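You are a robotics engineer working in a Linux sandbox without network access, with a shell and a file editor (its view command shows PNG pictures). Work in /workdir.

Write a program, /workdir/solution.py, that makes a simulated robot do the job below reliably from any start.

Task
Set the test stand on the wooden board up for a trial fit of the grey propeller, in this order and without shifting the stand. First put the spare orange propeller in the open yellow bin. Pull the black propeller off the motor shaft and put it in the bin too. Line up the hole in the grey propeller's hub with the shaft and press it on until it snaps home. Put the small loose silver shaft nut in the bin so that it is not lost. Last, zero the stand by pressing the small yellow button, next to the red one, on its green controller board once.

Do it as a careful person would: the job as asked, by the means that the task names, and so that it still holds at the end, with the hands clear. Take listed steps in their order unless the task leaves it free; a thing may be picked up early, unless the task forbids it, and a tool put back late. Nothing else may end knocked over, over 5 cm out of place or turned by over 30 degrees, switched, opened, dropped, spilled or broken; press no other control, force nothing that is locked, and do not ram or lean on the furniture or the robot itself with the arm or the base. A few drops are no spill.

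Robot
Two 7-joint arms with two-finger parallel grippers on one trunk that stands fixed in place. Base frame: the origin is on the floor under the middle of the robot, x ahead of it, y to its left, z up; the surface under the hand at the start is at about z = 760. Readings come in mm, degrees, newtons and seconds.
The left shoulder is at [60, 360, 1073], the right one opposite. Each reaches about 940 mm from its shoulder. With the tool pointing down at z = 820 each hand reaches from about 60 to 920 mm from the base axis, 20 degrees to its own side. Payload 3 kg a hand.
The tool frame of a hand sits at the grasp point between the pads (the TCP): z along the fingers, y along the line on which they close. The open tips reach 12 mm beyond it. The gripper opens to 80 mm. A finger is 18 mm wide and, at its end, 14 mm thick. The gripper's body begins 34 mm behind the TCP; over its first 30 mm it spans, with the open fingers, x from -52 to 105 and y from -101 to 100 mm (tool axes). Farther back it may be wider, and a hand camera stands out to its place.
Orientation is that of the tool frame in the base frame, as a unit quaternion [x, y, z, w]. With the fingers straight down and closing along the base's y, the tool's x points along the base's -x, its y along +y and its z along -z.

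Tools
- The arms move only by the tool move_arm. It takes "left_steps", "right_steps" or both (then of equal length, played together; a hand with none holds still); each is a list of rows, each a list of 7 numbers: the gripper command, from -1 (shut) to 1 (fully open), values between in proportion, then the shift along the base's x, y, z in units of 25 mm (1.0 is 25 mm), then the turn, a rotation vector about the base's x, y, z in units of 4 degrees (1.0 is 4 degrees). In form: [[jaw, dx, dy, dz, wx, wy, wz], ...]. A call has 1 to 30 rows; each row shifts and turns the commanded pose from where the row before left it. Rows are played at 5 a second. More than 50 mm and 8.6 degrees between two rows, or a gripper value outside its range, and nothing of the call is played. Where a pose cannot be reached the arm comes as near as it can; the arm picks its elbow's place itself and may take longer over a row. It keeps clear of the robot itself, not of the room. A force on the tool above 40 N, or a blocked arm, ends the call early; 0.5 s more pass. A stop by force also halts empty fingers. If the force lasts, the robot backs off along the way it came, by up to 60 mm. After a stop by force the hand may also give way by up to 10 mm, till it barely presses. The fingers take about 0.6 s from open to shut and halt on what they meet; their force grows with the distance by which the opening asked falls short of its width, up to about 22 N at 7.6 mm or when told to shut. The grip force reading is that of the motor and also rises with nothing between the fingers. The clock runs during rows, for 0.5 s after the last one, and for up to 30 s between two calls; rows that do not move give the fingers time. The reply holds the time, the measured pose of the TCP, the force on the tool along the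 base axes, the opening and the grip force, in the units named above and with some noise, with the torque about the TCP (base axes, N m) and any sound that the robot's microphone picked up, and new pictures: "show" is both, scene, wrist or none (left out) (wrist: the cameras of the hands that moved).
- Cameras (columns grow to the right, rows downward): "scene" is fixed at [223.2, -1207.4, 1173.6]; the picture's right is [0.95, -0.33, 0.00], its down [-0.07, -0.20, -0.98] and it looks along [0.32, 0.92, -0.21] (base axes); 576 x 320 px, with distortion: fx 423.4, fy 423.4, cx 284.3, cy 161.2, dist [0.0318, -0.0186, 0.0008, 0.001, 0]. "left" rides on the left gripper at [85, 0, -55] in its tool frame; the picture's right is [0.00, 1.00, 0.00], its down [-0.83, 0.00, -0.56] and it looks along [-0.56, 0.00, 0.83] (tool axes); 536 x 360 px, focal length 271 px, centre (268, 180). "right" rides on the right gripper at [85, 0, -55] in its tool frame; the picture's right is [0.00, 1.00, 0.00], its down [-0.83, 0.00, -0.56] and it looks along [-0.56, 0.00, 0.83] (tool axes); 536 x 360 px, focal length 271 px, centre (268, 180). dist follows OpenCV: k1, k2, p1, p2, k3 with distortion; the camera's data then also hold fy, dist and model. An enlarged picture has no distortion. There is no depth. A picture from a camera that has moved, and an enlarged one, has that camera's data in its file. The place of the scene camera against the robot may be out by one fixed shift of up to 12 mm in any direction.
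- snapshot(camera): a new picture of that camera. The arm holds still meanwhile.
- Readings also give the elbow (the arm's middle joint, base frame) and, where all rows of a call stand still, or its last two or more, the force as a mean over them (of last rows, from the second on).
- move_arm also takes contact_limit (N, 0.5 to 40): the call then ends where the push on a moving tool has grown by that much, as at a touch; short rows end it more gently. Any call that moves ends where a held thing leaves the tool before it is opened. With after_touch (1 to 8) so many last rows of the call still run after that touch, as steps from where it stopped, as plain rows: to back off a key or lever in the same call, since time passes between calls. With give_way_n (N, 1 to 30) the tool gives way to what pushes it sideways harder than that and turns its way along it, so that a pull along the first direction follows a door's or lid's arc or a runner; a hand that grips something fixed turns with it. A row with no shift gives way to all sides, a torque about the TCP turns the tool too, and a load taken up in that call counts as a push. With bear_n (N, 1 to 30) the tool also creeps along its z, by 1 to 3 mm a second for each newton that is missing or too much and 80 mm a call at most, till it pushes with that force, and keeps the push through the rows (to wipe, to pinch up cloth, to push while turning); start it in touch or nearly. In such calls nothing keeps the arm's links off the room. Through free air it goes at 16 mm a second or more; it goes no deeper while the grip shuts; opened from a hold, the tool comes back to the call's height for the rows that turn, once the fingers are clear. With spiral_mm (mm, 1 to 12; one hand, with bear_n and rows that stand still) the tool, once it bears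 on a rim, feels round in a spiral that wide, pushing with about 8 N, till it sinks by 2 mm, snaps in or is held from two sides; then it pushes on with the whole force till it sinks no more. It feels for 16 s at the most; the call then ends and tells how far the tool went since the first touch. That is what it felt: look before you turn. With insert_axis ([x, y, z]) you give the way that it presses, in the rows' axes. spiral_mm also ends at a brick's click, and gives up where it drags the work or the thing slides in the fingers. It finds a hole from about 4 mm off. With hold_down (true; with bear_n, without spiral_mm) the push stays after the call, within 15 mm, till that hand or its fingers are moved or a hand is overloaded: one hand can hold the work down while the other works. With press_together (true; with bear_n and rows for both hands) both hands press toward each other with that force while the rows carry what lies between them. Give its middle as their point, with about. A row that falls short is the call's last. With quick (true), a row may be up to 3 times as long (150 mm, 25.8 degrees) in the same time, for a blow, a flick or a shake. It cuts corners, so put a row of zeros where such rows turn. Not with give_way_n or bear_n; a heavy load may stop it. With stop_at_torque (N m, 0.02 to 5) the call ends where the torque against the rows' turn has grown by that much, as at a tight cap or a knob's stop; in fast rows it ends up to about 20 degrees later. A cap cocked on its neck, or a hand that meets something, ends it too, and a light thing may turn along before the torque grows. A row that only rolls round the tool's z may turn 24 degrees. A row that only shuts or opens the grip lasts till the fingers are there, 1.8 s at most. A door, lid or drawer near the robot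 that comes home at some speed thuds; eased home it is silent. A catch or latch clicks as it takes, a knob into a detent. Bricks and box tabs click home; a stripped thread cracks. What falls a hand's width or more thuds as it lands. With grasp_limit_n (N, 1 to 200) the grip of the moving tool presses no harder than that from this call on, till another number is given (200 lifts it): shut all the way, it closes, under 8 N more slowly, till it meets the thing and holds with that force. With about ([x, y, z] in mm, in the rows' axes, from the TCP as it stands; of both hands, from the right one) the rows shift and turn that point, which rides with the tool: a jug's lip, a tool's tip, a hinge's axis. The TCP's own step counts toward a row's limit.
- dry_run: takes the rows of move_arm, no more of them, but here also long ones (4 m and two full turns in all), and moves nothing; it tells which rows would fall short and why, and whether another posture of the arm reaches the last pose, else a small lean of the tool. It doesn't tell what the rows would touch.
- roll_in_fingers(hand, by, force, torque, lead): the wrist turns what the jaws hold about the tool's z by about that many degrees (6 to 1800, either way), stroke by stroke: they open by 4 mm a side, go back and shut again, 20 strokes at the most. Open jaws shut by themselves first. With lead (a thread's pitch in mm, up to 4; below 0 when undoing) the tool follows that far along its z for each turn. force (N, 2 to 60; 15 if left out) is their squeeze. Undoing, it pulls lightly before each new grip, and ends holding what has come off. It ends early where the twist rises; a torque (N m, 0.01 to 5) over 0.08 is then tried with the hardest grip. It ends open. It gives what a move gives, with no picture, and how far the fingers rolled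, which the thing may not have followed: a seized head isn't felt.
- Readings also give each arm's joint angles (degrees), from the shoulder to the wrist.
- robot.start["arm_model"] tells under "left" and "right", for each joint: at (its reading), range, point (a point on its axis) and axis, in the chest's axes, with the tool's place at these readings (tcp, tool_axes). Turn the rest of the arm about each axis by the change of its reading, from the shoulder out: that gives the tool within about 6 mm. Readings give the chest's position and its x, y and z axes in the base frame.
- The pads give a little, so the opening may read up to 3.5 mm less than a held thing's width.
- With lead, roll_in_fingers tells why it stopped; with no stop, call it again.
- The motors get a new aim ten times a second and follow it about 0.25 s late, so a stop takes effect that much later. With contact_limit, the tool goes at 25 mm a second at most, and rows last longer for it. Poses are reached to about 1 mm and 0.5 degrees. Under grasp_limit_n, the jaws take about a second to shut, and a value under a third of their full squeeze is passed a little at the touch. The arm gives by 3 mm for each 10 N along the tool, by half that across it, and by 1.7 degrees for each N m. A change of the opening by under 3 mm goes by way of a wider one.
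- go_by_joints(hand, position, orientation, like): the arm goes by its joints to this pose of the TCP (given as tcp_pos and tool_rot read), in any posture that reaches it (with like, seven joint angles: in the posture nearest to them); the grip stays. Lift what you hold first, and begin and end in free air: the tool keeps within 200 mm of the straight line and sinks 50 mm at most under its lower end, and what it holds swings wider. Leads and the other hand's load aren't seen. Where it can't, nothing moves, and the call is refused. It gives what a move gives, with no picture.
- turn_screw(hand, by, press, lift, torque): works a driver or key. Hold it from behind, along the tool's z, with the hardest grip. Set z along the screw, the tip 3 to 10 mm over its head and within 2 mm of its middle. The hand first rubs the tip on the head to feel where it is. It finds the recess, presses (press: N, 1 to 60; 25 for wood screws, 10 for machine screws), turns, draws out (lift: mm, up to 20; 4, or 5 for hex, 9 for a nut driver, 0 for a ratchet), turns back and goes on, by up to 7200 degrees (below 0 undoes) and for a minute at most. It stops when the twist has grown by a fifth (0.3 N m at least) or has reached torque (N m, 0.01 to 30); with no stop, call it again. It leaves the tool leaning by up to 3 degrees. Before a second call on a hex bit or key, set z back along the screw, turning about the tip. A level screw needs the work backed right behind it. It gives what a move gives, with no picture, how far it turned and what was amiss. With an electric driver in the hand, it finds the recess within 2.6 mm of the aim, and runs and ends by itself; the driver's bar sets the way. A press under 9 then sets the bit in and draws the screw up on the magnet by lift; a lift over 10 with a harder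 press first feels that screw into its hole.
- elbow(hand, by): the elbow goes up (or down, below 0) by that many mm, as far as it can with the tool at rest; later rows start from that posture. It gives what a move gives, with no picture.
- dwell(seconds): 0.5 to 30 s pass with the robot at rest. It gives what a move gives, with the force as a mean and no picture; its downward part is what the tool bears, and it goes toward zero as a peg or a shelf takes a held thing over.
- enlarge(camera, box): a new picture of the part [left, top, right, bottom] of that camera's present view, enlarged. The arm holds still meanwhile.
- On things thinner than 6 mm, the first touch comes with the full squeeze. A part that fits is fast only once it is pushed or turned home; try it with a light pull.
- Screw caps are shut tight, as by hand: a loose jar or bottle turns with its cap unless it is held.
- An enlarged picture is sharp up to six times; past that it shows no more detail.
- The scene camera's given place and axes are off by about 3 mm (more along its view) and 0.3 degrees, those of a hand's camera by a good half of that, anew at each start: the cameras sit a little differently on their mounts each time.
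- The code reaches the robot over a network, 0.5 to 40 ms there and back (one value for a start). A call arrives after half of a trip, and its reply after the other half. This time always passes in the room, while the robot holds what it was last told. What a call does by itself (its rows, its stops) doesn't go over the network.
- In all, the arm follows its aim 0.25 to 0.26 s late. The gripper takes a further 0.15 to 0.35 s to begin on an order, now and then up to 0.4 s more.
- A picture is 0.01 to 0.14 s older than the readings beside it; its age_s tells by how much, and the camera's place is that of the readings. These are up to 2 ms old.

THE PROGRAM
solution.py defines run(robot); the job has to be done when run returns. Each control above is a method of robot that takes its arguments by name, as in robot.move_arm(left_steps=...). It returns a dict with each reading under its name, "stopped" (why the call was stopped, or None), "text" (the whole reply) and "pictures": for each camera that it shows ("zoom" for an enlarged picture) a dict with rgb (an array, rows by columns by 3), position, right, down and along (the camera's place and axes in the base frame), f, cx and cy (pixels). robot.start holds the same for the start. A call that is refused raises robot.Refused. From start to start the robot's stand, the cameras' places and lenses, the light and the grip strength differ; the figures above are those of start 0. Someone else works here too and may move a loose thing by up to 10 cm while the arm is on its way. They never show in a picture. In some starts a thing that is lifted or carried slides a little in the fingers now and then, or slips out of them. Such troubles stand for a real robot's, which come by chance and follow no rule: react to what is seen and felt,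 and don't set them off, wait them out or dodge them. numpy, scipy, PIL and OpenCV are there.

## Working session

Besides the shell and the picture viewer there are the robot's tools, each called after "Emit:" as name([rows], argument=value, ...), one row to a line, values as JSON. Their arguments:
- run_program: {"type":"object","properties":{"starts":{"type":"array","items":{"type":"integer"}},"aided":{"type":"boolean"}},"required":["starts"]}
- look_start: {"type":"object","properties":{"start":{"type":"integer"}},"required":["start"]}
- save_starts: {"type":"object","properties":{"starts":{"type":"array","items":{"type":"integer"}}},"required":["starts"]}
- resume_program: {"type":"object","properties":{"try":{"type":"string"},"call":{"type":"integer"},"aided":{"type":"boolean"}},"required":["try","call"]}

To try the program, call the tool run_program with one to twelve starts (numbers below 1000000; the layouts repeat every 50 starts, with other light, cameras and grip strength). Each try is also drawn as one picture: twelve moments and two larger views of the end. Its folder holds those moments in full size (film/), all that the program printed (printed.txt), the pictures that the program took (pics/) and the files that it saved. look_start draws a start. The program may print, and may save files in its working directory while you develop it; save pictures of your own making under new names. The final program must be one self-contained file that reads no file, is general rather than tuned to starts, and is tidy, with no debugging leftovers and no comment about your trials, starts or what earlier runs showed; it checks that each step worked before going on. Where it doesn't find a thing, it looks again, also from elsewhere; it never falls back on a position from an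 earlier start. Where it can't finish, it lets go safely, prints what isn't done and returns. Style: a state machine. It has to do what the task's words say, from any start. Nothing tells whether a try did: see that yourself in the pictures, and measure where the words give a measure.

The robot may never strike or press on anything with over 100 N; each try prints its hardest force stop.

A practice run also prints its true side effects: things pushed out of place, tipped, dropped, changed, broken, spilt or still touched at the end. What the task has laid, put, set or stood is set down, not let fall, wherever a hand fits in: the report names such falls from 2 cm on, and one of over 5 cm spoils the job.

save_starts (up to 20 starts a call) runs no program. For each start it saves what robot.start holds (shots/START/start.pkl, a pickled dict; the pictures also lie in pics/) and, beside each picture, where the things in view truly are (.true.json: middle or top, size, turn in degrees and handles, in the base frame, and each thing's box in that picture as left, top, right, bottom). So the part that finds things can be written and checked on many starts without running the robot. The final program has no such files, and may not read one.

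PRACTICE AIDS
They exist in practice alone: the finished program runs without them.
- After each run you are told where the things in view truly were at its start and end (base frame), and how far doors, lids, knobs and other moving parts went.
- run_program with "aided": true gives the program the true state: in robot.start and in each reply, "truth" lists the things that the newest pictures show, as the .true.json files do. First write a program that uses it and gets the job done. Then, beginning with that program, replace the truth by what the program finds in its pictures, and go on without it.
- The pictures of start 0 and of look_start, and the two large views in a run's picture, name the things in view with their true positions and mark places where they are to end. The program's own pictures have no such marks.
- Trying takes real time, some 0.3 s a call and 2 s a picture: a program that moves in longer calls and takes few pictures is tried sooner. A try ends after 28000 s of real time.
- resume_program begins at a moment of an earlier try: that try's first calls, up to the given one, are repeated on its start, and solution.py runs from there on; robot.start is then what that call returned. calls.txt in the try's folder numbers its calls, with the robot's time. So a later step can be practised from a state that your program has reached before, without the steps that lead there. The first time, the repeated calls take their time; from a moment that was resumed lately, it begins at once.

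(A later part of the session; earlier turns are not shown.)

```bash
cd /workdir; wc -l dev/src/*.py; cat dev/src/a_base.py
```

```text
  386 dev/src/a_base.py
  294 dev/src/b_see.py
  172 dev/src/c_stand.py
  680 dev/src/d_job.py
   16 dev/src/dbg.py
 1548 total
"""Sets the motor test stand up for a trial fit of the grey propeller.

Lengths are in mm, angles in degrees, positions in the robot's base frame.
"""
import itertools
import math
from collections import Counter
from dataclasses import dataclass
from functools import cached_property

import cv2
import numpy as np
from scipy.spatial.transform import Rotation

X, Y, UP = np.eye(3)
DOWNWARD = np.diag([-1.0, 1.0, -1.0])
TABLE = 760.0

# The robot's own measures (tool frame).
CAMERA_PLACE = np.array([85.0, 0.0, -55.0])
CAMERA_TILT = 34.2
CAMERA_AXES = Rotation.from_euler("zy", [90, -CAMERA_TILT], degrees=True).as_matrix()  # right, down, along
PAD_THICKNESS = 7.3
FULL_GRIP = 200
PAD_CORNER = np.array([0.0, 33.5, 81.5])  # between the pads' rear corners, in camera axes
SHOULDER = np.array([60.0, 360.0, 1073.0])
WRIST_LENGTH, WRIST_OFFSET, FULL_STRETCH = 207.0, 88.0, 719.0
PARKING = np.array([460.0, 540.0, 1080.0])
AT_REST = [0, -23, 0, 141, 0, 62, 0]
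CLEAR_HEIGHT = TABLE + 250
HAND_BOXES = [((-22, 22), (-101, 101), (-100, -34)), ((-52, -22), (-30, 30), (-81, -44)),
              ((22, 107), (-45, 45), (-82, -48)), ((-50, 50), (-50, 50), (-220, -100)), ((-9, 9), (-30, 30), (-34, 12))]
HAND = np.vstack([np.stack(np.meshgrid(*(np.linspace(*span, 9) for span in box)), -1).reshape(-1, 3) for box in HAND_BOXES])


class Trouble(Exception):
    """A step did not work out; the state machine decides what follows."""


class Missing(Trouble):
    """A thing was not found, wherever the robot looked."""

    def __init__(self, thing):
        super().__init__(f"the {thing} was not found")


class Slip(Trouble):
    """A hand has lost what it held."""

    def __init__(self, thing, place):
        super().__init__(f"the {thing} slipped out of the fingers")
        self.thing, self.place = thing, place


# ---------------------------------------------------------------- geometry

def unit(v):
    return np.asarray(v, float) / np.linalg.norm(v)


def length(v):
    return float(np.linalg.norm(v))


def cos(angle):
    return math.cos(math.radians(angle))


def sin(angle):
    return math.sin(math.radians(angle))


def heading(angle):
    return np.array([cos(angle), sin(angle), 0.0])


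def bearing(v):
    return math.degrees(math.atan2(v[1], v[0]))


def wrap(angle):
    return (angle + 180) % 360 - 180


def at_height(point, z):
    return np.array([point[0], point[1], z], float)


def turn(axis, angle):
    return Rotation.from_rotvec(unit(axis) * math.radians(angle)).as_matrix()


def frame(z, x):
    z = unit(z)
    x = unit(x - z * (x @ z))
    return np.column_stack([x, np.cross(z, x), z])


def lean(side, normal, angle):
    """Tool frame that points against normal, tipped by angle toward side, where its camera is."""
    return frame(side * sin(angle) - normal * cos(angle), side)


def meet(rays):
    """The point nearest to all rays, and its greatest distance from one of them."""
    across = [np.eye(3) - np.outer(d, d) for _, d in rays]
    point = np.linalg.lstsq(sum(across), sum(m @ o for m, (o, _) in zip(across, rays)), rcond=None)[0]
    return point, max(length(m @ (point - o)) for m, (o, _) in zip(across, rays))


# ---------------------------------------------------------------- pictures

class View:
    """A hand camera's picture with the camera's place, corrected for its mount."""

    def __init__(self, picture, shift):
        self.rgb = np.ascontiguousarray(picture["rgb"])
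        self.origin = np.asarray(picture["position"], float) + shift
        self.axes = np.array([picture["right"], picture["down"], picture["along"]], float)
        self.f = picture["f"]
        self.centre = np.array([picture["cx"], picture["cy"]]) - 0.5
        self.clear = np.ones(self.rgb.shape[:2], np.uint8)

    def pixel(self, points):
        local = (np.asarray(points, float) - self.origin) @ self.axes.T
        return self.centre + self.f * local[..., :2] / np.maximum(local[..., 2:], 1e-3)

    def ray(self, pixel):
        return self.origin, unit(np.append((np.asarray(pixel) - self.centre) / self.f, 1) @ self.axes)

    def ray_to(self, point):
        return self.origin, unit(point - self.origin)

    def onto(self, pixel, point, normal=UP):
        """Where a pixel's ray meets the plane through point."""
        origin, way = self.ray(pixel)
        return origin + way * ((point - origin) @ normal) / (way @ normal)

    def hide(self, points):
        outline = cv2.convexHull(np.clip(self.pixel(points), -2e4, 2e4).astype(np.int32))
        cv2.fillConvexPoly(self.clear, outline, 0)


class Plan:
    """A view redrawn to scale on a plane: columns along ex, rows along ey."""

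    def __init__(self, view, middle, reach, step, ex=X, ey=Y):
        self.middle, self.step, self.ex, self.ey = np.asarray(middle, float), step, ex, ey
        self.half = int(round(reach / step))
        ticks = np.arange(-self.half, self.half + 1) * step
        self.x, self.y = np.meshgrid(ticks, ticks)
        grid = view.pixel(self.middle + self.x[..., None] * ex + self.y[..., None] * ey).astype(np.float32)
        source = view.rgb.astype(np.float32)
        crowding = step * view.f / length(self.middle - view.origin)
        if crowding > 1.3:
            source = cv2.GaussianBlur(source, (0, 0), crowding / 2.5)
        self.rgb = cv2.remap(source, grid, None, cv2.INTER_LINEAR, borderMode=cv2.BORDER_REPLICATE)
        self.seen = cv2.remap(view.clear, grid, None, cv2.INTER_NEAREST) > 0

    def point(self, column, row):
        return self.middle + self.step * ((column - self.half) * self.ex + (row - self.half) * self.ey)


def pad_corner(rgb, side):
    """Pixel where a wide-open finger's dark pad forms a corner with the light finger, and its contrast."""
    grey = np.log(rgb.astype(np.float32).mean(axis=2) + 8)[:, ::-side]
    crop = cv2.resize(grey[242:346, 88:156], None, fx=4, fy=4, interpolation=cv2.INTER_CUBIC)
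    v, u = (np.mgrid[0:240, 0:96] + 0.5) / 4 - np.array([33, 4])[:, None, None]
    inward = u - np.where(v < 0, -0.47 * v, 0.53 * v)
    edge = (-inward * np.exp(-inward ** 2 / 4) * (np.abs(v) > 1.5)).astype(np.float32)
    _, contrast, _, (x, y) = cv2.minMaxLoc(cv2.matchTemplate(crop, edge, cv2.TM_CCORR) / np.abs(edge).sum())
    column = 92 + x / 4
    return np.array([column if side < 0 else rgb.shape[1] - column, 275 + y / 4]), contrast


def mount_error(picture, opening):
    """How far a hand camera sits from its stated place, in its own axes, judged by the open fingers."""
    (left, left_contrast), (right, right_contrast) = (pad_corner(picture["rgb"], side) for side in (-1, 1))
    if min(left_contrast, right_contrast) < 0.12 or abs(left[1] - right[1]) > 5:
        return None
    depth = (opening + 2 * PAD_THICKNESS) * picture["f"] / (right[0] - left[0])
    seen = np.append(((left + right) / 2 - [picture["cx"], picture["cy"]]) / picture["f"], 1) * depth
    return PAD_CORNER - seen if length(PAD_CORNER - seen) < 8 else None


# ---------------------------------------------------------------- arms

class Arm:
    """One arm: straight moves, reach checks and its camera."""

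    def __init__(self, robot, name):
        self.robot, self.name = robot, name
        self.side = 1 if name == "left" else -1
        self.shoulder = SHOULDER * [1, self.side, 1]
        self.jaw = 1.0
        self.heard = self.stop = ""
        self.load, self.least_width, self.parked = None, 0, False
        self.bias = self.mount = np.zeros(3)
        self.read(robot.start)
        picture = robot.start["pictures"][name]
        self.bias = np.asarray(picture["position"]) - self.R @ CAMERA_PLACE - self.p
        self.read(robot.start)
        self.aim = (self.p, self.R)
        self.take(robot.start, name)

    def read(self, reply):
        self.p = np.array(reply[self.name + "_tcp_pos"], float) + self.bias
        self.R = Rotation.from_quat(reply[self.name + "_tool_rot"]).as_matrix()
        self.width = reply[self.name + "_gripper_width"]
        self.force = np.array(reply[self.name + "_contact_force"], float)

    def outward(self, point):
        return unit(at_height(point - self.shoulder, 0))

    def attitude(self, p, R):
        """An orientation as tilt and yaw, the yaw counted within the wrist's range."""
        axis = np.cross(-UP, R[:, 2])
        tilt = axis / max(length(axis), 1e-9) * math.acos(np.clip(-R[2, 2], -1, 1))
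        yaw = bearing((Rotation.from_rotvec(tilt).as_matrix().T @ R @ DOWNWARD)[:, 0])
        middle = bearing(p - self.shoulder) - 45 * self.side
        return np.append(np.degrees(tilt), middle + wrap(yaw - middle))

    def rows(self, start, end, step):
        first, last = self.attitude(*start), self.attitude(*end)
        count = max(1, math.ceil(max(length(end[0] - start[0]) / step, length(last - first) / 6.4)))
        rows, before = [], start[1]
        for angles in np.linspace(first, last, count + 1)[1:]:
            R = Rotation.from_rotvec(angles[:3], degrees=True).as_matrix() @ turn(UP, angles[3]) @ DOWNWARD
            twist = Rotation.from_matrix(R @ before.T).as_rotvec(degrees=True)
            rows.append(self.row((end[0] - start[0]) / count, twist))
            before = R
        return rows

    def row(self, shift=(0, 0, 0), twist=(0, 0, 0)):
        return [float(v) for v in (self.jaw, *np.divide(shift, 25), *np.divide(twist, 4))]

    def play(self, rows, **options):
        """Plays rows; tells whether all of them ran as asked. Raises Slip when the hand loses its load."""
        self.heard = ""
        for first in range(0, len(rows), 30):
            reply = self.robot.move_arm(**{self.name + "_steps": rows[first:first + 30]}, **options)
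            self.read(reply)
            self.aim = (self.p, self.R)
            self.heard += "".join(line for line in reply["text"].splitlines() if line.startswith("heard"))
            self.stop = reply["stopped"] or ("out of reach" if "out of reach" in reply["text"] else "")
            log(self, reply, len(rows), options)  #DBG
            if self.load and ("left the tool" in self.stop or self.width < self.least_width):
                thing, self.load = self.load, None
                raise Slip(thing, self.p)
            if self.stop:
                return False
        return True

    def follow(self, poses, step=40, **options):
        """Goes through the poses on straight lines. Only a move that feels for contact may end early."""
        rows = [self.rows(start, end, step) for start, end in zip([self.aim] + poses, poses)]
        self.parked = False
        if self.play(sum(rows, []) + [self.row()], **options):
            if length(self.p - poses[-1][0]) < 2.5:
                self.aim = poses[-1]
            return True
        if "left the tool" in self.stop:
            nearest = min(range(len(poses)), key=lambda i: length(poses[i][0] - self.p))
            return self.follow(poses[nearest:], step, **options)
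        if "contact_limit" not in options or "reach" in self.stop:
            raise Trouble(f"the {self.name} arm was stopped ({self.stop[:60]})")
        return False

    def go(self, p, R=None, step=40, **options):
        return self.follow([(np.asarray(p, float), self.aim[1] if R is None else R)], step, **options)

    def nudge(self, shift, step):
        """Shifts the hand as far as it gets."""
        self.play(self.rows(self.aim, (self.aim[0] + shift, self.aim[1]), step))

    def way(self, p, R, level):
        """Poses that lead up to a level, across and down."""
        start, turned = self.aim
        return [(at_height(start, max(start[2], level)), turned), (at_height(p, max(p[2], level)), R), (p, R)]

    def travel(self, p, R, level=CLEAR_HEIGHT):
        self.follow(self.way(p, R, level))

    def park(self):
        """Goes up and then by the joints to the side, which also unwinds the arm."""
        if self.parked:
            return
        place = PARKING * [1, self.side, 1]
        self.nudge(max(place[2] - self.aim[0][2], 0) * UP, 40)
        if self.p[2] < CLEAR_HEIGHT - 50:
            raise Trouble(f"the {self.name} hand cannot rise")
        try:
            self.read(self.robot.go_by_joints(hand=self.name, position=place.tolist(), orientation=[0, 1, 0, 0], like=AT_REST))
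            self.aim = (self.p, self.R)
        except self.robot.Refused:
            note("joint move refused")  #DBG
            self.travel(place, DOWNWARD)
        note("parked", self.name, self.p)  #DBG
        if length(self.p - place) > 30:
            raise Trouble(f"the {self.name} arm did not get out of the way")
        self.parked = True

    def settle(self, p, R=None, step=40, within=0.9, **options):
        """Moves, then takes out what the arm missed, a part at a time."""
        R = self.aim[1] if R is None else R
        for _ in range(6):
            if not self.go(p, R, step, **options):
                return False
            if length(self.p - p) < within:
                break
            self.aim = (self.aim[0] + 0.4 * (self.p - self.aim[0]), self.aim[1])
        return True

    def jaws(self, opening, force=FULL_GRIP):
        aim = self.aim
        self.jaw, self.load = min(opening / 40 - 1, 1), None
        if self.play([self.row()] * 4, grasp_limit_n=force):
            self.aim = aim

    def grip(self, name, least, most, force=FULL_GRIP):
        """Shuts the fingers; tells whether they hold something of that width."""
        self.jaws(0, force)
        if least < self.width < most:
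            self.load, self.least_width = name, least - 2
        return self.load is not None

    def wrist(self, p, R):
        """About where the wrist is in a pose."""
        joint = p - R[:, 2] * WRIST_LENGTH
        return joint + WRIST_OFFSET * frame(R[:, 2], self.shoulder - joint)[:, 0]

    def stretch(self, p, R):
        return length(self.wrist(p, R) - self.shoulder)

    def comfortable(self, p, R):
        """Whether the wrist stays inside the arm's reach and its own range of turn."""
        yaw = self.attitude(p, R)[3] - bearing(p - self.shoulder) + 45 * self.side
        return self.stretch(p, R) < FULL_STRETCH - 8 and abs(yaw) < 150

    def reaches(self, poses):
        rows = sum((self.rows(start, end, 40) for start, end in zip([self.aim] + poses, poses)), [])
        return "fall short" not in self.robot.dry_run(**{self.name + "_steps": merged(rows)})["text"]

    def station(self, target, distance, R):
        """Where the TCP has to be for the camera to look at target from that far."""
        return target - R @ (distance * CAMERA_AXES[:, 2] + CAMERA_PLACE)

    def take(self, reply, key):
        picture = reply["pictures"][key]
        self.p = np.asarray(picture["position"], float) - self.R @ CAMERA_PLACE
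        if key == self.name and self.width > 79 and not self.mount.any():
            error = mount_error(picture, self.width)
            if error is not None:
                self.mount = CAMERA_AXES @ error
        view = View(picture, self.R @ self.mount)
        for side in (-1, 1):
            gap = self.width / 2 - 1.5
            for near, far, outer in ((13, -9, 15), (-9, -45, 30)):
                corners = [[x, side * (gap + y), z] for x in (-10, 10) for y, z in
                           ((0, near), (15, near), (0, far), (outer, far))]
                view.hide(self.p + np.array(corners) @ self.R.T)
        return view

    def look(self, target=None, zoom=1):
        if zoom == 1:
            return self.take(self.robot.snapshot(camera=self.name), self.name)
        whole = self.robot.start["pictures"][self.name]
        size = np.array(whole["rgb"].shape[1::-1])
        local = CAMERA_AXES.T @ (self.R.T @ (target - self.p) - CAMERA_PLACE - self.mount)
        middle = [whole["cx"], whole["cy"]] + whole["f"] * local[:2] / local[2]
        corner = np.clip(middle - size / zoom / 2, 0, size - size / zoom)
        box = [int(v) for v in (*corner, *(corner + size / zoom))]
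        return self.take(self.robot.enlarge(camera=self.name, box=box), "zoom")


def merged(rows):
    """The same way in at most 30 longer rows."""
    fused = []
    for group in np.array_split(np.array(rows), min(30, len(rows))):
        twist = Rotation.identity()
        for row in group:
            twist = Rotation.from_rotvec(row[4:] * 4, degrees=True) * twist
        fused.append([float(v) for v in (group[0, 0], *group[:, 1:4].sum(axis=0), *twist.as_rotvec(degrees=True) / 4)])
    return fused
```

```bash
cd /workdir; cat dev/src/d_job.py | sed -n 1,420p
```

```text
# ---------------------------------------------------------------- the job

@dataclass(eq=False)
class Grip:
    """Where a held propeller's hub is in the tool frame, and how far the tool leans against the hub's axis."""
    hub: np.ndarray
    lean: float


def table_grip(angle):
    """The grip on a thing that lies on the table, for a tool that leans by angle."""
    return Grip(np.array([-8.4 * sin(angle), 0, 8 + 4 * abs(sin(angle))]), angle)


NUT = "shaft nut"
GRIP_LEAN = 35
SHAFT_GRIP = Grip(np.array([-3.4, 0.0, 5.2]), GRIP_LEAN)  # off the table the fingers can go deeper
ANY_LEAN = (0, 20, GRIP_LEAN, -20)
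HUB_AXES = np.array([[cos(GRIP_LEAN), 0, sin(GRIP_LEAN)], [0, 1, 0], [sin(GRIP_LEAN), 0, -cos(GRIP_LEAN)]])
PINCH_INSET = 16
PINCH_HEIGHT = BIN_HEIGHT - 30  # as low as the hand goes over the bin's rim
SEATED = FLANGE + HUB_LENGTH / 2
STEPS = {"orange": "the orange propeller is not in the bin", "black": "the black propeller is not in the bin",
         "grey": "the grey propeller is not on the shaft", "nut": "the shaft nut is not in the bin",
         "zero": "the stand is not zeroed"}


def box_gap(points, origin, axes, low, high):
    """The least distance from points to a box that is given in its own axes; 0 inside."""
    local = (points - origin) @ axes
    return float(magnitude(local - np.clip(local, low, high)).min())


class Job:
    """The state machine. Each state is a method that returns the name of the next state."""

    def __init__(self, robot):
        self.arms = Arm(robot, "left"), Arm(robot, "right")
        self.undone = list(STEPS)
        self.kind = ORANGE
        self.seen = {}
        self.visits = Counter()
        self.bin = self.first_bin = self.motor = self.board = self.blade = self.button = self.press_heading = None
        self.on_shaft = BLACK
        self.grip = SHAFT_GRIP
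        self.in_doubt = False
        self.ruled_out = []

    def run(self):
        state = "survey"
        while state != "finish" and self.visits[state] < 8:
            self.visits[state] += 1
            note(">>>>", state)  #DBG
            try:
                state = getattr(self, state)()
            except (Trouble, self.arm.robot.Refused) as trouble:
                print(f"{state}: {trouble}")
                note("TROUBLE", trouble)  #DBG
                if isinstance(trouble, Missing):
                    self.visits[state] += 2
                if isinstance(trouble, Slip):
                    self.seen[trouble.thing] = Sighting(trouble.place, X, 0)
                state = "recover"
        self.finish()

    def next_step(self):
        """The state in which the first step that is still open begins."""
        if not self.undone:
            return "finish"
        if self.bin is None or self.motor is None:
            return "survey"
        step = self.undone[0]
        self.kind = {"orange": ORANGE, "black": BLACK}.get(step, GREY)
        if step == "black" and self.on_shaft is BLACK:
            return "measure_shaft"
        if step == "grey" and self.on_shaft is GREY:
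            return "check_fit"
        if step == "zero":
            return "find_button"
        last = self.seen.get(NUT if step == "nut" else self.kind.name)
        from_bin = self.bin_gap(at_height(last.place, TABLE)) if last else math.inf
        if step == "nut":
            return "check_nut" if from_bin == 0 else "fetch_nut"
        return "check_bin" if step != "grey" and from_bin < 80 else "fetch_propeller"

    def step_done(self):
        self.undone.pop(0)
        self.visits.clear()
        return self.next_step()

    # ------------------------------------------------------------ choosing arms and poses

    def other(self, arm):
        return self.arms[arm is self.arms[0]]

    def nearest_first(self, point):
        return sorted(self.arms, key=lambda arm: length(point - arm.shoulder))

    def use(self, arm):
        self.other(arm).park()
        self.arm = arm
        return arm

    def bin_gap(self, points, inset=0):
        size = np.array([BIN_LENGTH / 2 - inset, BIN_WIDTH / 2 - inset, BIN_HEIGHT])
        return box_gap(points, self.bin.place, frame(UP, self.bin.along), -size, size) if self.bin else math.inf

    def in_bin(self, point):
        return self.bin_gap(point, 15) == 0

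    def gap(self, points):
        """How far points stay from the bin and the stand."""
        gaps = [self.bin_gap(points)]
        if self.motor:
            gaps += [box_gap(points, self.motor.place, frame(UP, self.motor.along), *box) for box in STAND_BOXES]
        if self.motor and self.on_shaft:
            blade, width = (UP, 108) if self.blade is None else (self.blade, 15)
            gaps += [box_gap(points, self.motor.place, frame(blade, self.motor.along), (-5, -width, -108), (10, width, 108))]
        return min(gaps)

    def fits(self, arm, p, R, margin):
        """Whether a pose is easy for the arm and keeps its hand and forearm off the bin and the stand."""
        return (arm.comfortable(p, R) and self.gap(arm.wrist(p, R)) > 60 + 65 * length(R[:2, 2])
                and self.gap(p + HAND @ R.T) > margin)

    def choose(self, choices, margin, level):
        """The first choice of arm and pose that fits and can be reached by way of a level."""
        for arm, p, R, *rest in choices:
            if self.fits(arm, p, R, margin) and self.use(arm).reaches(arm.way(p, R, level)):
                return arm, p, R, *rest
        return None

    def table_grips(self, place, along, arms, leans=(GRIP_LEAN,)):
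        """Arms, poses and grips that put the fingertips round a thing on the table, the most natural first."""
        for arm, grip in itertools.product(arms, map(table_grip, leans)):
            for side in sorted((along, -along), key=lambda side: side @ (X - 0.7 * arm.side * Y)):
                R = lean(side, UP, grip.lean)
                yield arm, place - R @ grip.hub, R, grip

    def free_spots(self, along, span, nearest):
        """Places on the table beside the bin for a propeller that lies along a direction, the most open first."""
        shares = np.linspace(-0.5, 0.5, 9)
        things = [thing.place + thing.along * share * (GREY.span if name == GREY.name else NUT_LENGTH)
                  for name, thing in self.seen.items() if name in (GREY.name, NUT) and name not in (a.load for a in self.arms)
                  for share in shares]
        spots = [self.first_bin - 15 * X - np.sign(self.first_bin[1]) * aside * Y for aside in range(200, 461, 20)]
        return sorted((spot for spot in spots if self.bin_gap(spot) > nearest), key=lambda spot: -min([75] + [
            length(at_height(spot + along * share * span - thing, 0)) for thing in things for share in shares]))

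    # ------------------------------------------------------------ looking

    def overhead(self, target, height, zoom=1, arms=None):
        """A picture from straight above the target, or from as near to that as an arm gets."""
        def stations():
            for slant, arm in itertools.product((0, 15, 30), arms or self.nearest_first(target)):
                outward = arm.outward(target)
                for side in (-X, turn(UP, 90 * arm.side) @ outward, turn(UP, 25 * arm.side) @ outward):
                    R = turn(np.cross(outward, UP), slant) @ lean(side, UP, CAMERA_TILT)
                    yield arm, arm.station(target, height, R), R

        choice = self.choose(stations(), 15, CLEAR_HEIGHT)
        if choice is None:
            return None
        arm, p, R = choice
        arm.travel(p, R)
        return arm.look(target, zoom)

    def table_views(self, hint):
        """Pictures of the table with the point that they look at: from above the hint, then from all over."""
        targets = [at_height(hint, TABLE)] if hint is not None else []
        targets += [np.array([x, y, TABLE]) for x in (580, 400, 760) for y in (-180, 180, -450, 450)]
        for target in targets:
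            view = self.overhead(target, 420)
            if view:
                yield view, target

    def locate_bin(self, rough):
        arm, height = (self.arm, 460) if self.arm.load else (self.nearest_first(rough.place)[0], 400)
        for _ in range(3):
            view = self.overhead(rough.place, height, arms=[arm])
            found = view and find_bin(view, rough.place, 260)
            note("bin", found)  #DBG
            if not found:
                break
            if found.score > 0.9 and length(found.place - rough.place) < 30:
                self.bin = found
                return view
            rough = found
        self.bin = None
        raise Trouble("the bin is not where it was seen")

    def locate_motor(self):
        """Looks ahead for the stand's green board and the motor beside it, then measures the motor from above."""
        for x, y in ((560, -170), (560, 170), (640, -350), (640, 350), (440, -60), (440, 60)):
            arm = self.use(self.arms[y < 0])
            arm.travel(np.array([x, y, TABLE + 346]), DOWNWARD)
            view = arm.look()
            for board in spot_boards(view):
                rough = min(length(board.place - a.shoulder) for a in self.arms) < 950 and spot_motor(view, board.place)
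                found = rough and self.measure_motor(rough)
                if found:
                    self.motor, self.board = found, board.place
                    return
        raise Missing("test stand")

    def measure_motor(self, rough):
        bell = rough.place - 27 * rough.along
        view = self.overhead(bell, 220, 2)
        if view is None:
            return None
        rough = fit_motor(view, bell, 20, bearing(rough.along) + np.arange(-12, 12.1, 2), 1)
        bell = rough.place - 27 * rough.along
        found = fit_motor(self.arm.look(bell, 3), bell, 5, bearing(rough.along) + np.arange(-3, 3.1, 0.5), 0.3)
        note("motor", found)  #DBG
        return found if found.score > 0.62 else None

    def locate_propeller(self, kind):
        """Where the propeller lies now, confirmed from close by."""
        def close_look(rough):
            view = self.overhead(at_height(rough.place, TABLE + 6), 250, arms=self.picking_arms(rough.place))
            found = view and find_propeller(view, kind, rough.place, 130)
            note("close look", found)  #DBG
            return found

        last = self.seen.get(kind.name)
        found = last and close_look(last)
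        if not found:
            for view, target in self.table_views(last and last.place):
                rough = find_propeller(view, kind, target, 260)
                found = rough and close_look(rough)
                if found:
                    break
            else:
                raise Missing(kind.name)
        self.seen[kind.name] = found
        return found

    def locate_nut(self):
        last = self.seen.get(NUT)
        for view, target in self.table_views(last and last.place):
            found = self.spot_nut(view, target, last.place if last else target)
            if found:
                return found
        raise Missing(NUT)

    def spot_nut(self, view, target, expected):
        """Enlarges specks of the present view till one has the nut's outline; the farther off, the better it has to fit."""
        def distance(sighting):
            return length((sighting.place - expected)[:2])

        specks = [speck for speck in find_specks(view, target, 300) if self.gap(np.linspace(speck.place, view.origin, 60)) > 5
                  and all(length(speck.place - place) > 12 for place in self.ruled_out)]
        best, least = None, 0.42
        for speck in sorted(specks, key=lambda speck: distance(speck) / 1000 - speck.score)[:8]:
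            found = fit_nut(self.arm.look(speck.place, 6), speck.place)
            note("speck", speck.place, "%.2f %.2f %.0f" % (speck.score, found.score, distance(found)))  #DBG
            if found.score - distance(found) / 2000 > least:
                best, least = found, found.score - distance(found) / 2000
            if least > 0.52:
                break
        return best

    # ------------------------------------------------------------ states

    def survey(self):
        for arm in sorted(self.arms, key=lambda arm: arm.p[1] * arm.side, reverse=True):
            arm.park()
        rough_bin = None
        for count, (view, target) in enumerate(self.table_views(None)):
            for kind in (ORANGE, GREY):
                found = find_propeller(view, kind, target, 260)
                if found and (kind.name not in self.seen or found.score > self.seen[kind.name].score):
                    self.seen[kind.name] = found
            found = NUT not in self.seen and self.spot_nut(view, target, target)
            if found:
                self.seen[NUT] = found
            found = find_bin(view, target, 350)
            if found and (rough_bin is None or found.score > rough_bin.score):
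                rough_bin = found
            if count and rough_bin:
                break
        else:
            raise Missing("bin")
        note(self.seen)  #DBG
        self.locate_bin(rough_bin)
        if self.first_bin is None:
            self.first_bin = self.bin.place
        if self.motor is None:
            self.locate_motor()
        return self.next_step()

    def fetch_propeller(self):
        kind = self.kind
        found = self.locate_propeller(kind)
        if self.in_bin(found.place):
            if kind is GREY:
                raise Trouble("the grey propeller lies in the bin")
            return self.step_done()
        choice = self.choose(self.table_grips(found.place, found.along, self.picking_arms(found.place)), 3, TABLE + 190)
        if choice is None:
            return "move_aside"
        arm, p, R, grip = choice
        arm.jaw = 32 / 40 - 1
        arm.travel(at_height(p, TABLE + 60), R, TABLE + 190)
        near = find_propeller(arm.look(), kind, found.place, 10)
        note("near", near)  #DBG
        confirmed = near and abs(near.along @ found.along) > cos(5)
        self.in_doubt = not confirmed and not self.in_doubt
        if self.in_doubt:
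            return "fetch_propeller"
        found = near if confirmed else found
        R = lean(found.along * np.sign(found.along @ R[:, 0]), UP, grip.lean)
        hub = at_height(found.place, TABLE + HUB_LENGTH / 2)
        self.reach_down(hub - R @ grip.hub, R)
        if not arm.grip(kind.name, 11.5, 15.5):
            if arm.width < 5:
                raise Trouble(f"the fingers missed the {kind.name}")
            return "topple_propeller"
        self.grip = Grip(arm.R.T @ (hub - arm.p) * [1, 0, 1], grip.lean)
        inhand(self, kind.name, "picked")  #DBG
        arm.go(arm.aim[0] + 50 * UP, step=20)
        if kind is GREY:
            return "fit_propeller" if arm is self.shaft_arm() else "recover"
        return "hand_over"

    def picking_arms(self, place):
        return (self.shaft_arm(), self.other(self.shaft_arm())) if self.kind is GREY else self.nearest_first(place)

    def move_aside(self):
        """Takes a hemmed-in propeller by any grip that fits, also by a blade or askew, to lay it down in the open."""
        found = self.seen[self.kind.name]

        def grips():
            for skew, ahead in itertools.product((0, 30, -30, 60, -60), (0, 50, -50, 75, -75)):
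                spot, line = found.place + ahead * found.along, turn(UP, skew) @ found.along
                turned = spot + np.outer(np.linspace(-0.5, 0.5, 9) * self.kind.span - ahead, line)
                if skew == 0 or self.gap(turned) > 0:
                    yield from self.table_grips(spot, line, self.picking_arms(spot), ANY_LEAN)

        choice = self.choose(grips(), 3, CLEAR_HEIGHT)
        if choice is None:
            raise Trouble(f"no hand gets at the {self.kind.name}")
        arm, p, R, self.grip = choice
        note("aside", p - found.place, self.grip, R[:, 1] @ found.along)  #DBG
        arm.jaw = (32 + 55 * abs(R[:, 1] @ found.along)) / 40 - 1
        arm.travel(at_height(p, TABLE + 60), R)
        self.reach_down(p - 2 * UP, R)
        if not arm.grip(self.kind.name, 0.6, 24):
            raise Trouble(f"the fingers missed the {self.kind.name}")
        arm.go(arm.aim[0] + 50 * UP, step=15)
        return "recover"

    def topple_propeller(self):
        """Pushes a propeller that stands on edge between the fingers over, away from bin and stand."""
        arm = self.arm
        arm.jaws(20)
        p, R = arm.p + 9 * UP, arm.R
        shift = max((18 * R[:, 1], -18 * R[:, 1]), key=lambda shift: self.gap(p + 3 * shift))
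        arm.follow([(p, R), (p + shift, R), (p + shift + 30 * UP, R)], step=6)
        return "fetch_propeller"

    def reach_down(self, p, R):
        """Lowers the open fingers till they feel the table, and lifts them just clear of it."""
        arm = self.arm
        arm.settle(p + 9 * UP, R, step=15)
        if arm.go(p - 8 * UP, step=2, contact_limit=3) or arm.p[2] > p[2] + 4:
            raise Trouble("the fingers did not meet the table where it should be")
        arm.settle(at_height(p, arm.p[2] + 1))

    def hand_over(self):
        """Passes the propeller to the other hand, which takes a blade's tip so that it can hang down into the bin."""
        giver, taker, span = self.arm, self.other(self.arm), self.kind.span
        swing = turn(UP, 48 * giver.side)
        along, normal, across = swing @ -X, swing @ unit([0, giver.side, 1]), swing @ unit([0, giver.side, -1])
        giving = lean(along, normal, GRIP_LEAN)
        droop = math.degrees(math.asin((PINCH_HEIGHT - 9) / (span - PINCH_INSET))) + 2
        taking = lean(along, -across, -droop)
        for spot in self.free_spots(along, span, 220):
            hub = spot + 100 * UP
            hold = hub - giving @ self.grip.hub
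            pinch = hub + along * (span / 2 - PINCH_INSET) - 5 * taking[:, 2]
            approach = taker.way(pinch - 70 * across, taking, CLEAR_HEIGHT) + [(pinch - 30 * across, taking)]
            if giver.comfortable(hold, giving) and giver.reaches(giver.way(hold, giving, TABLE + 150)):
                break
        else:
            raise Trouble("there is no place for the hands to meet")
        giver.travel(hold, giving, TABLE + 150)
        giver.settle(hold)
        taker.jaw = 36 / 40 - 1
        taker.follow(approach)
        giver.play([giver.row()])
        inhand(self, self.kind.name, "giving")  #DBG
        taker.settle(pinch, step=10)
        if not taker.grip(self.kind.name, 0.6, 16):
            raise Trouble("the second hand missed the blade")
        giver.jaws(32)
        self.grip = Grip(taking.T @ (hub - pinch), -droop)
        giver.go(giver.aim[0] + 50 * normal, step=15)
        self.use(taker)
        inhand(self, self.kind.name, "taken")  #DBG
        return "lay_in_bin"

    def lay_in_bin(self):
        arm, span = self.arm, self.kind.span
        along = turn(UP, 200 if arm.side > 0 else 24) @ self.bin.along
        stretch = math.sqrt((span - PINCH_INSET) ** 2 - (PINCH_HEIGHT - 9) ** 2)
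        p = self.bin.place - along * (stretch / 2 - 6) + PINCH_HEIGHT * UP
        arm.travel(p + 155 * UP, lean(-along, UP, 0))
        if not self.sink_into_bin([p + 55 * UP, p], 8) or arm.p[2] > p[2] + 6:
            return "refind_bin"
        inhand(self, self.kind.name, "down")  #DBG
        self.seen[self.kind.name] = Sighting(arm.p, along, 0)
        arm.jaws(14)
        return "check_bin"

    def sink_into_bin(self, stages, force):
        """Goes down till the last stage or a touch; before each stage it looks whether the bin still stands there."""
```

```bash
cd /workdir; cat dev/src/d_job.py | sed -n 420,680p
```

```text
        """Goes down till the last stage or a touch; before each stage it looks whether the bin still stands there."""
        for p in stages:
            if self.visits["refind_bin"] < 2 and bin_has_moved(self.arm.look(), self.bin):
                return False
            if not self.arm.go(p, step=5, contact_limit=force):
                break
        return True

    def refind_bin(self):
        arm = self.arm
        arm.go(at_height(arm.p, CLEAR_HEIGHT), step=10)
        self.locate_bin(self.bin)
        return "put_nut" if arm.load == NUT else "lay_in_bin"

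    def check_bin(self):
        view = self.locate_bin(self.bin)
        return self.step_done() if propeller_in_bin(view, self.kind, self.bin) else "fetch_propeller"

    def shaft_arm(self):
        """The arm on the side that the shaft points to."""
        return self.arms[int(self.motor.along[1] < 0)]

    def shaft_pose(self, ahead, aside=(0, 0)):
        """The hand's pose with the hub that it holds ahead of its seat, and aside along and across the blades."""
        axis = self.motor.along
        R = lean(-self.blade, axis, self.grip.lean)
        return self.motor.place + (SEATED + ahead) * axis + aside[0] * self.blade + aside[1] * R[:, 1] - R @ self.grip.hub, R

    def measure_shaft(self):
        """Looks down the shaft for its end and for the way the black propeller's blades stand."""
        arm, axis = self.use(self.shaft_arm()), self.motor.along
        if self.blade is None:
            level = np.cross(UP, axis)
            self.blade = unit(UP + level * np.sign(level @ X))
        self.grip, arm.jaw = SHAFT_GRIP, 32 / 40 - 1
        arm.travel(*self.shaft_pose(85, (34, 0)))
        view = arm.look(self.motor.place, 3)
        if BLACK.name in self.seen and not blades_on_shaft(view, self.motor.place, axis, self.blade):
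            self.on_shaft = None
            return self.next_step()
        hub = find_shaft_tip(view, self.motor.place, axis)
        blade = None if hub is None else find_blades(arm.look(), hub, axis)
        if blade is None:
            self.motor = None
            raise Trouble("the black propeller was not seen on the shaft")
        note("shaft", hub - self.motor.place, blade)  #DBG
        self.motor.place, self.blade = hub, blade * np.sign(blade @ self.blade)
        return "pull_propeller"

    def pull_propeller(self):
        arm, axis = self.arm, self.motor.along
        arm.go(*self.shaft_pose(35))
        hub = find_shaft_tip(arm.look(self.motor.place, 3), self.motor.place, axis)
        if hub is not None:
            note("shaft", hub - self.motor.place)  #DBG
            self.motor.place = (self.motor.place + hub) / 2
        arm.go(*self.shaft_pose(14), step=10)
        if not arm.settle(*self.shaft_pose(0), step=4, contact_limit=4):
            raise Trouble("the fingers met something on their way to the hub")
        if not arm.grip(BLACK.name, 11, 15.5):
            raise Trouble("the fingers missed the black propeller's hub")
        arm.go(arm.p + 30 * axis, step=3)
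        self.on_shaft = None
        inhand(self, BLACK.name, "pulled")  #DBG
        arm.go(arm.aim[0] + 40 * axis + 30 * UP)
        return "hand_over"

    def fit_propeller(self):
        arm, axis = self.arm, self.motor.along
        arm.travel(*self.shaft_pose(70, (38, 25)), TABLE + 170)
        hub = find_flange(arm.look(self.motor.place, 3), self.motor.place, axis)
        note("flange", hub if hub is None else hub - self.motor.place)  #DBG
        if hub is None:
            raise Trouble("the bare shaft was not seen")
        self.motor.place = hub
        for spiral in (1.8, 1.8, 2.3, 2.8):
            arm.go(*self.shaft_pose(30), step=10)
            self.measure_held_hub()
            arm.settle(*self.shaft_pose(17.5), step=6, within=0.7)
            arm.play([arm.row()] * 5, bear_n=3, spiral_mm=spiral, insert_axis=[float(v) for v in -axis])
            note("inserted", (arm.p - self.shaft_pose(0)[0]) @ axis)  #DBG
            if "snap" in arm.heard:
                break
        else:
            raise Trouble("the grey propeller did not snap home")
        self.on_shaft = GREY
        arm.jaws(32)
        arm.go(arm.p + 35 * axis, step=8)
        return "check_fit"

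    def measure_held_hub(self):
        """Corrects the hub's place and tilt in the hand by a close look at it."""
        arm = self.arm
        view = arm.look(arm.p + arm.R @ self.grip.hub, 4)
        shift, tilt, clarity = fit_hub(view, arm.p + arm.R @ self.grip.hub, HUB_AXES @ arm.R.T)
        self.grip = Grip(self.grip.hub + shift @ HUB_AXES, GRIP_LEAN + tilt)
        note("held hub", shift, tilt, clarity)  #DBG
        inhand(self, GREY.name, "before fit")  #DBG
        if clarity < 0.3 or abs(tilt) > 9 or self.grip.hub[0] < -8.5 or self.grip.hub[2] > 13.5:
            raise Trouble("the grey propeller has slid too far in the fingers")

    def check_fit(self):
        arm = self.use(self.shaft_arm())
        arm.travel(*self.shaft_pose(70, (34, 0)), CLEAR_HEIGHT if arm.parked else TABLE)
        if blades_on_shaft(arm.look(self.motor.place, 3), self.motor.place, self.motor.along, self.blade):
            return self.step_done()
        self.on_shaft = None
        raise Trouble("the grey propeller did not stay on the shaft")

    def fetch_nut(self):
        found = self.locate_nut()
        arms = self.nearest_first(self.bin.place)
        grips = (self.table_grips(found.place, turn(UP, skew) @ found.along, [arm], ANY_LEAN)
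                 for arm in arms for skew in (0, 30, -30, 60, -60, 90))
        choice = self.choose(itertools.chain(*grips), 3, CLEAR_HEIGHT)
        if choice is None:
            raise Trouble("no hand gets at the shaft nut")
        arm, p, R, self.grip = choice
        arm.jaw = 30 / 40 - 1
        arm.travel(at_height(p, TABLE + 45), R)
        near = fit_nut(arm.look(found.place, 2), found.place)
        note("near", near, self.grip)  #DBG
        if near.score < 0.36:
            self.ruled_out.append(found.place)
            return "fetch_nut"
        self.reach_down(p + (near.place - found.place) / 2 - 2 * UP, R)
        if not arm.grip(NUT, 5, 15, force=8):
            raise Trouble("the fingers missed the shaft nut")
        inhand(self, "spinner nut", "picked")  #DBG
        arm.go(arm.aim[0] + 50 * UP, step=20)
        return "put_nut" if arm is arms[0] else "recover"

    def put_nut(self):
        """Leans the hand so that its body fits between the bin's walls, and sets the nut down beside the propellers."""
        arm = self.arm
        side = np.cross(UP, self.bin.along) * arm.side
        p = self.bin.place + 50 * side + 27 * UP
        arm.travel(p + 190 * UP, lean(side, UP, GRIP_LEAN), TABLE + 200)
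        if not self.sink_into_bin([p], 4) or arm.p[2] > p[2] + 20:
            return "refind_bin"
        inhand(self, "spinner nut", "down")  #DBG
        self.seen[NUT] = Sighting(arm.p + 10 * side, X, 0)
        arm.jaws(20)
        arm.go(arm.p + 150 * UP, step=15)
        return "check_nut"

    def check_nut(self):
        """The nut has to show where it was let go over the bin; if it has rolled on, the table round about must be bare."""
        place = at_height(self.seen[NUT].place, TABLE)
        view = self.locate_bin(self.bin)
        shows = fit_nut(self.arm.look(place, 6), place).score > 0.3
        note("nut in bin", shows, fit_nut(self.arm.look(place, 6), place))  #DBG
        return self.step_done() if shows or not self.spot_nut(view, place, place) else "fetch_nut"

    def press_pose(self, target, toward):
        """The pose that puts a spot near one corner of the shut fingertips on target, with that corner lowest."""
        for slant in range(23, 29):
            R = frame(heading(toward) * sin(slant) - UP * cos(slant), heading(toward + 68 * self.arm.side))
            p = target - R @ [-4, -11 * np.sign(R[:, 1] @ heading(toward)), 12]
            if self.arm.stretch(p - 4 * UP, R) < FULL_STRETCH - 5:
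                break
        return p, R

    def find_button(self):
        """Finds the yellow cap beside the red one and fixes its place from three sides."""
        arm = self.use(self.nearest_first(self.board)[0])
        arm.jaw = -1
        middle, outward = at_height(self.board, TABLE + 25), arm.outward(self.board)
        p, R = self.press_pose(middle, bearing(outward) - 8 * arm.side)
        arm.travel(p + 170 * UP - 30 * outward + 30 * at_height(R[:, 0], 0), R, TABLE + 260)
        view = arm.look(middle, 2)
        caps = find_buttons(view, middle, 60)
        if caps is None:
            self.motor = None
            raise Trouble("the yellow button was not found")
        yellow, red = caps
        rays = [view.ray_to(yellow)]
        self.press_heading = bearing(red - yellow) + 41 * arm.side
        p, R = self.press_pose(yellow, self.press_heading)
        for shift in (105 * UP - 90 * outward + 30 * at_height(R[:, 0], 0), 28 * UP):
            arm.follow([(at_height(p + shift, p[2] + 105), R), (p + shift, R)])
            view = arm.look(yellow, 4)
            caps = find_buttons(view, yellow, 25)
            if caps is None:
                raise Trouble("the yellow button went out of sight")
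            rays.append(view.ray_to(caps[0]))
        middle, miss = meet(rays)
        self.button = view.onto(view.pixel(caps[0]), middle) + 0.8 * UP
        note("button", self.button, middle, miss)  #DBG
        if miss > 1.5 or length(self.button - yellow) > 10:
            raise Trouble("the looks at the yellow button disagree")
        return "press_button"

    def press_button(self):
        """Dips the fingertip a little deeper each time, so that the button clicks once and is let go at once."""
        arm, dip = self.arm, 6
        p, R = self.press_pose(self.button, self.press_heading)
        arm.settle(p + (dip + 3) * UP, R, step=8, within=0.7)
        for _ in range(24):
            stopped = not arm.play([arm.row(-(dip + 0.6) * UP), arm.row(dip * UP)])
            if "click" in arm.heard:
                note("click at", arm.p - p - dip * UP)  #DBG
                self.step_done()
            if not self.undone or stopped or arm.p[2] < p[2] + dip - 7:
                break
        arm.follow([(arm.p + 30 * UP, arm.R), (arm.p + 200 * UP - 60 * arm.outward(arm.p), arm.R)])
        if self.undone:
            raise Trouble("the yellow button did not click")
        return "finish"

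    def recover(self):
        """Draws both hands back and lays down whatever they still hold."""
        for arm in sorted(self.arms, key=lambda arm: arm.load is not None):
            self.withdraw(arm)
        for arm in self.arms:
            if arm.load:
                self.lay_down(self.use(arm))
        return self.next_step()

    def withdraw(self, arm):
        if arm.parked:
            return
        if not arm.load:
            arm.jaws(max(arm.width, 24))
        if self.motor and length(arm.p - self.motor.place) < 60:
            arm.nudge(45 * self.motor.along, 6)
        elif not self.in_bin(arm.p):
            arm.nudge(-25 * arm.R[:, 2], 6)
        if not arm.load:
            arm.park()

    def lay_down(self, arm):
        """Puts what a hand holds on a free spot of the table."""
        name, turned = arm.load, [lean(side, UP, self.grip.lean) for side in (-X, X)]
        choice = self.choose(((arm, spot - R @ self.grip.hub, R, spot)
                              for spot in self.free_spots(X, GREY.span, 150) for R in turned), 10, CLEAR_HEIGHT)
        if choice is None:
            arm.park()
            raise Trouble(f"there is no place for the {name}")
        _, p, R, spot = choice
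        arm.travel(at_height(p, CLEAR_HEIGHT - 50), R)
        arm.go(p - 5 * UP, step=5, contact_limit=3)
        inhand(self, name, "laid")  #DBG
        self.seen[name] = Sighting(spot, X, 0)
        arm.jaws(32)
        arm.go(arm.p + 60 * UP, step=15)

    def finish(self):
        for _ in range(3):
            try:
                self.recover()
                for arm in self.arms:
                    arm.park()
                break
            except (Trouble, self.arm.robot.Refused) as trouble:
                print(f"finish: {trouble}")
        print("Not done: " + "; ".join(STEPS[step] for step in self.undone) if self.undone else "All steps are done.")


def run(robot):
    Job(robot).run()
```

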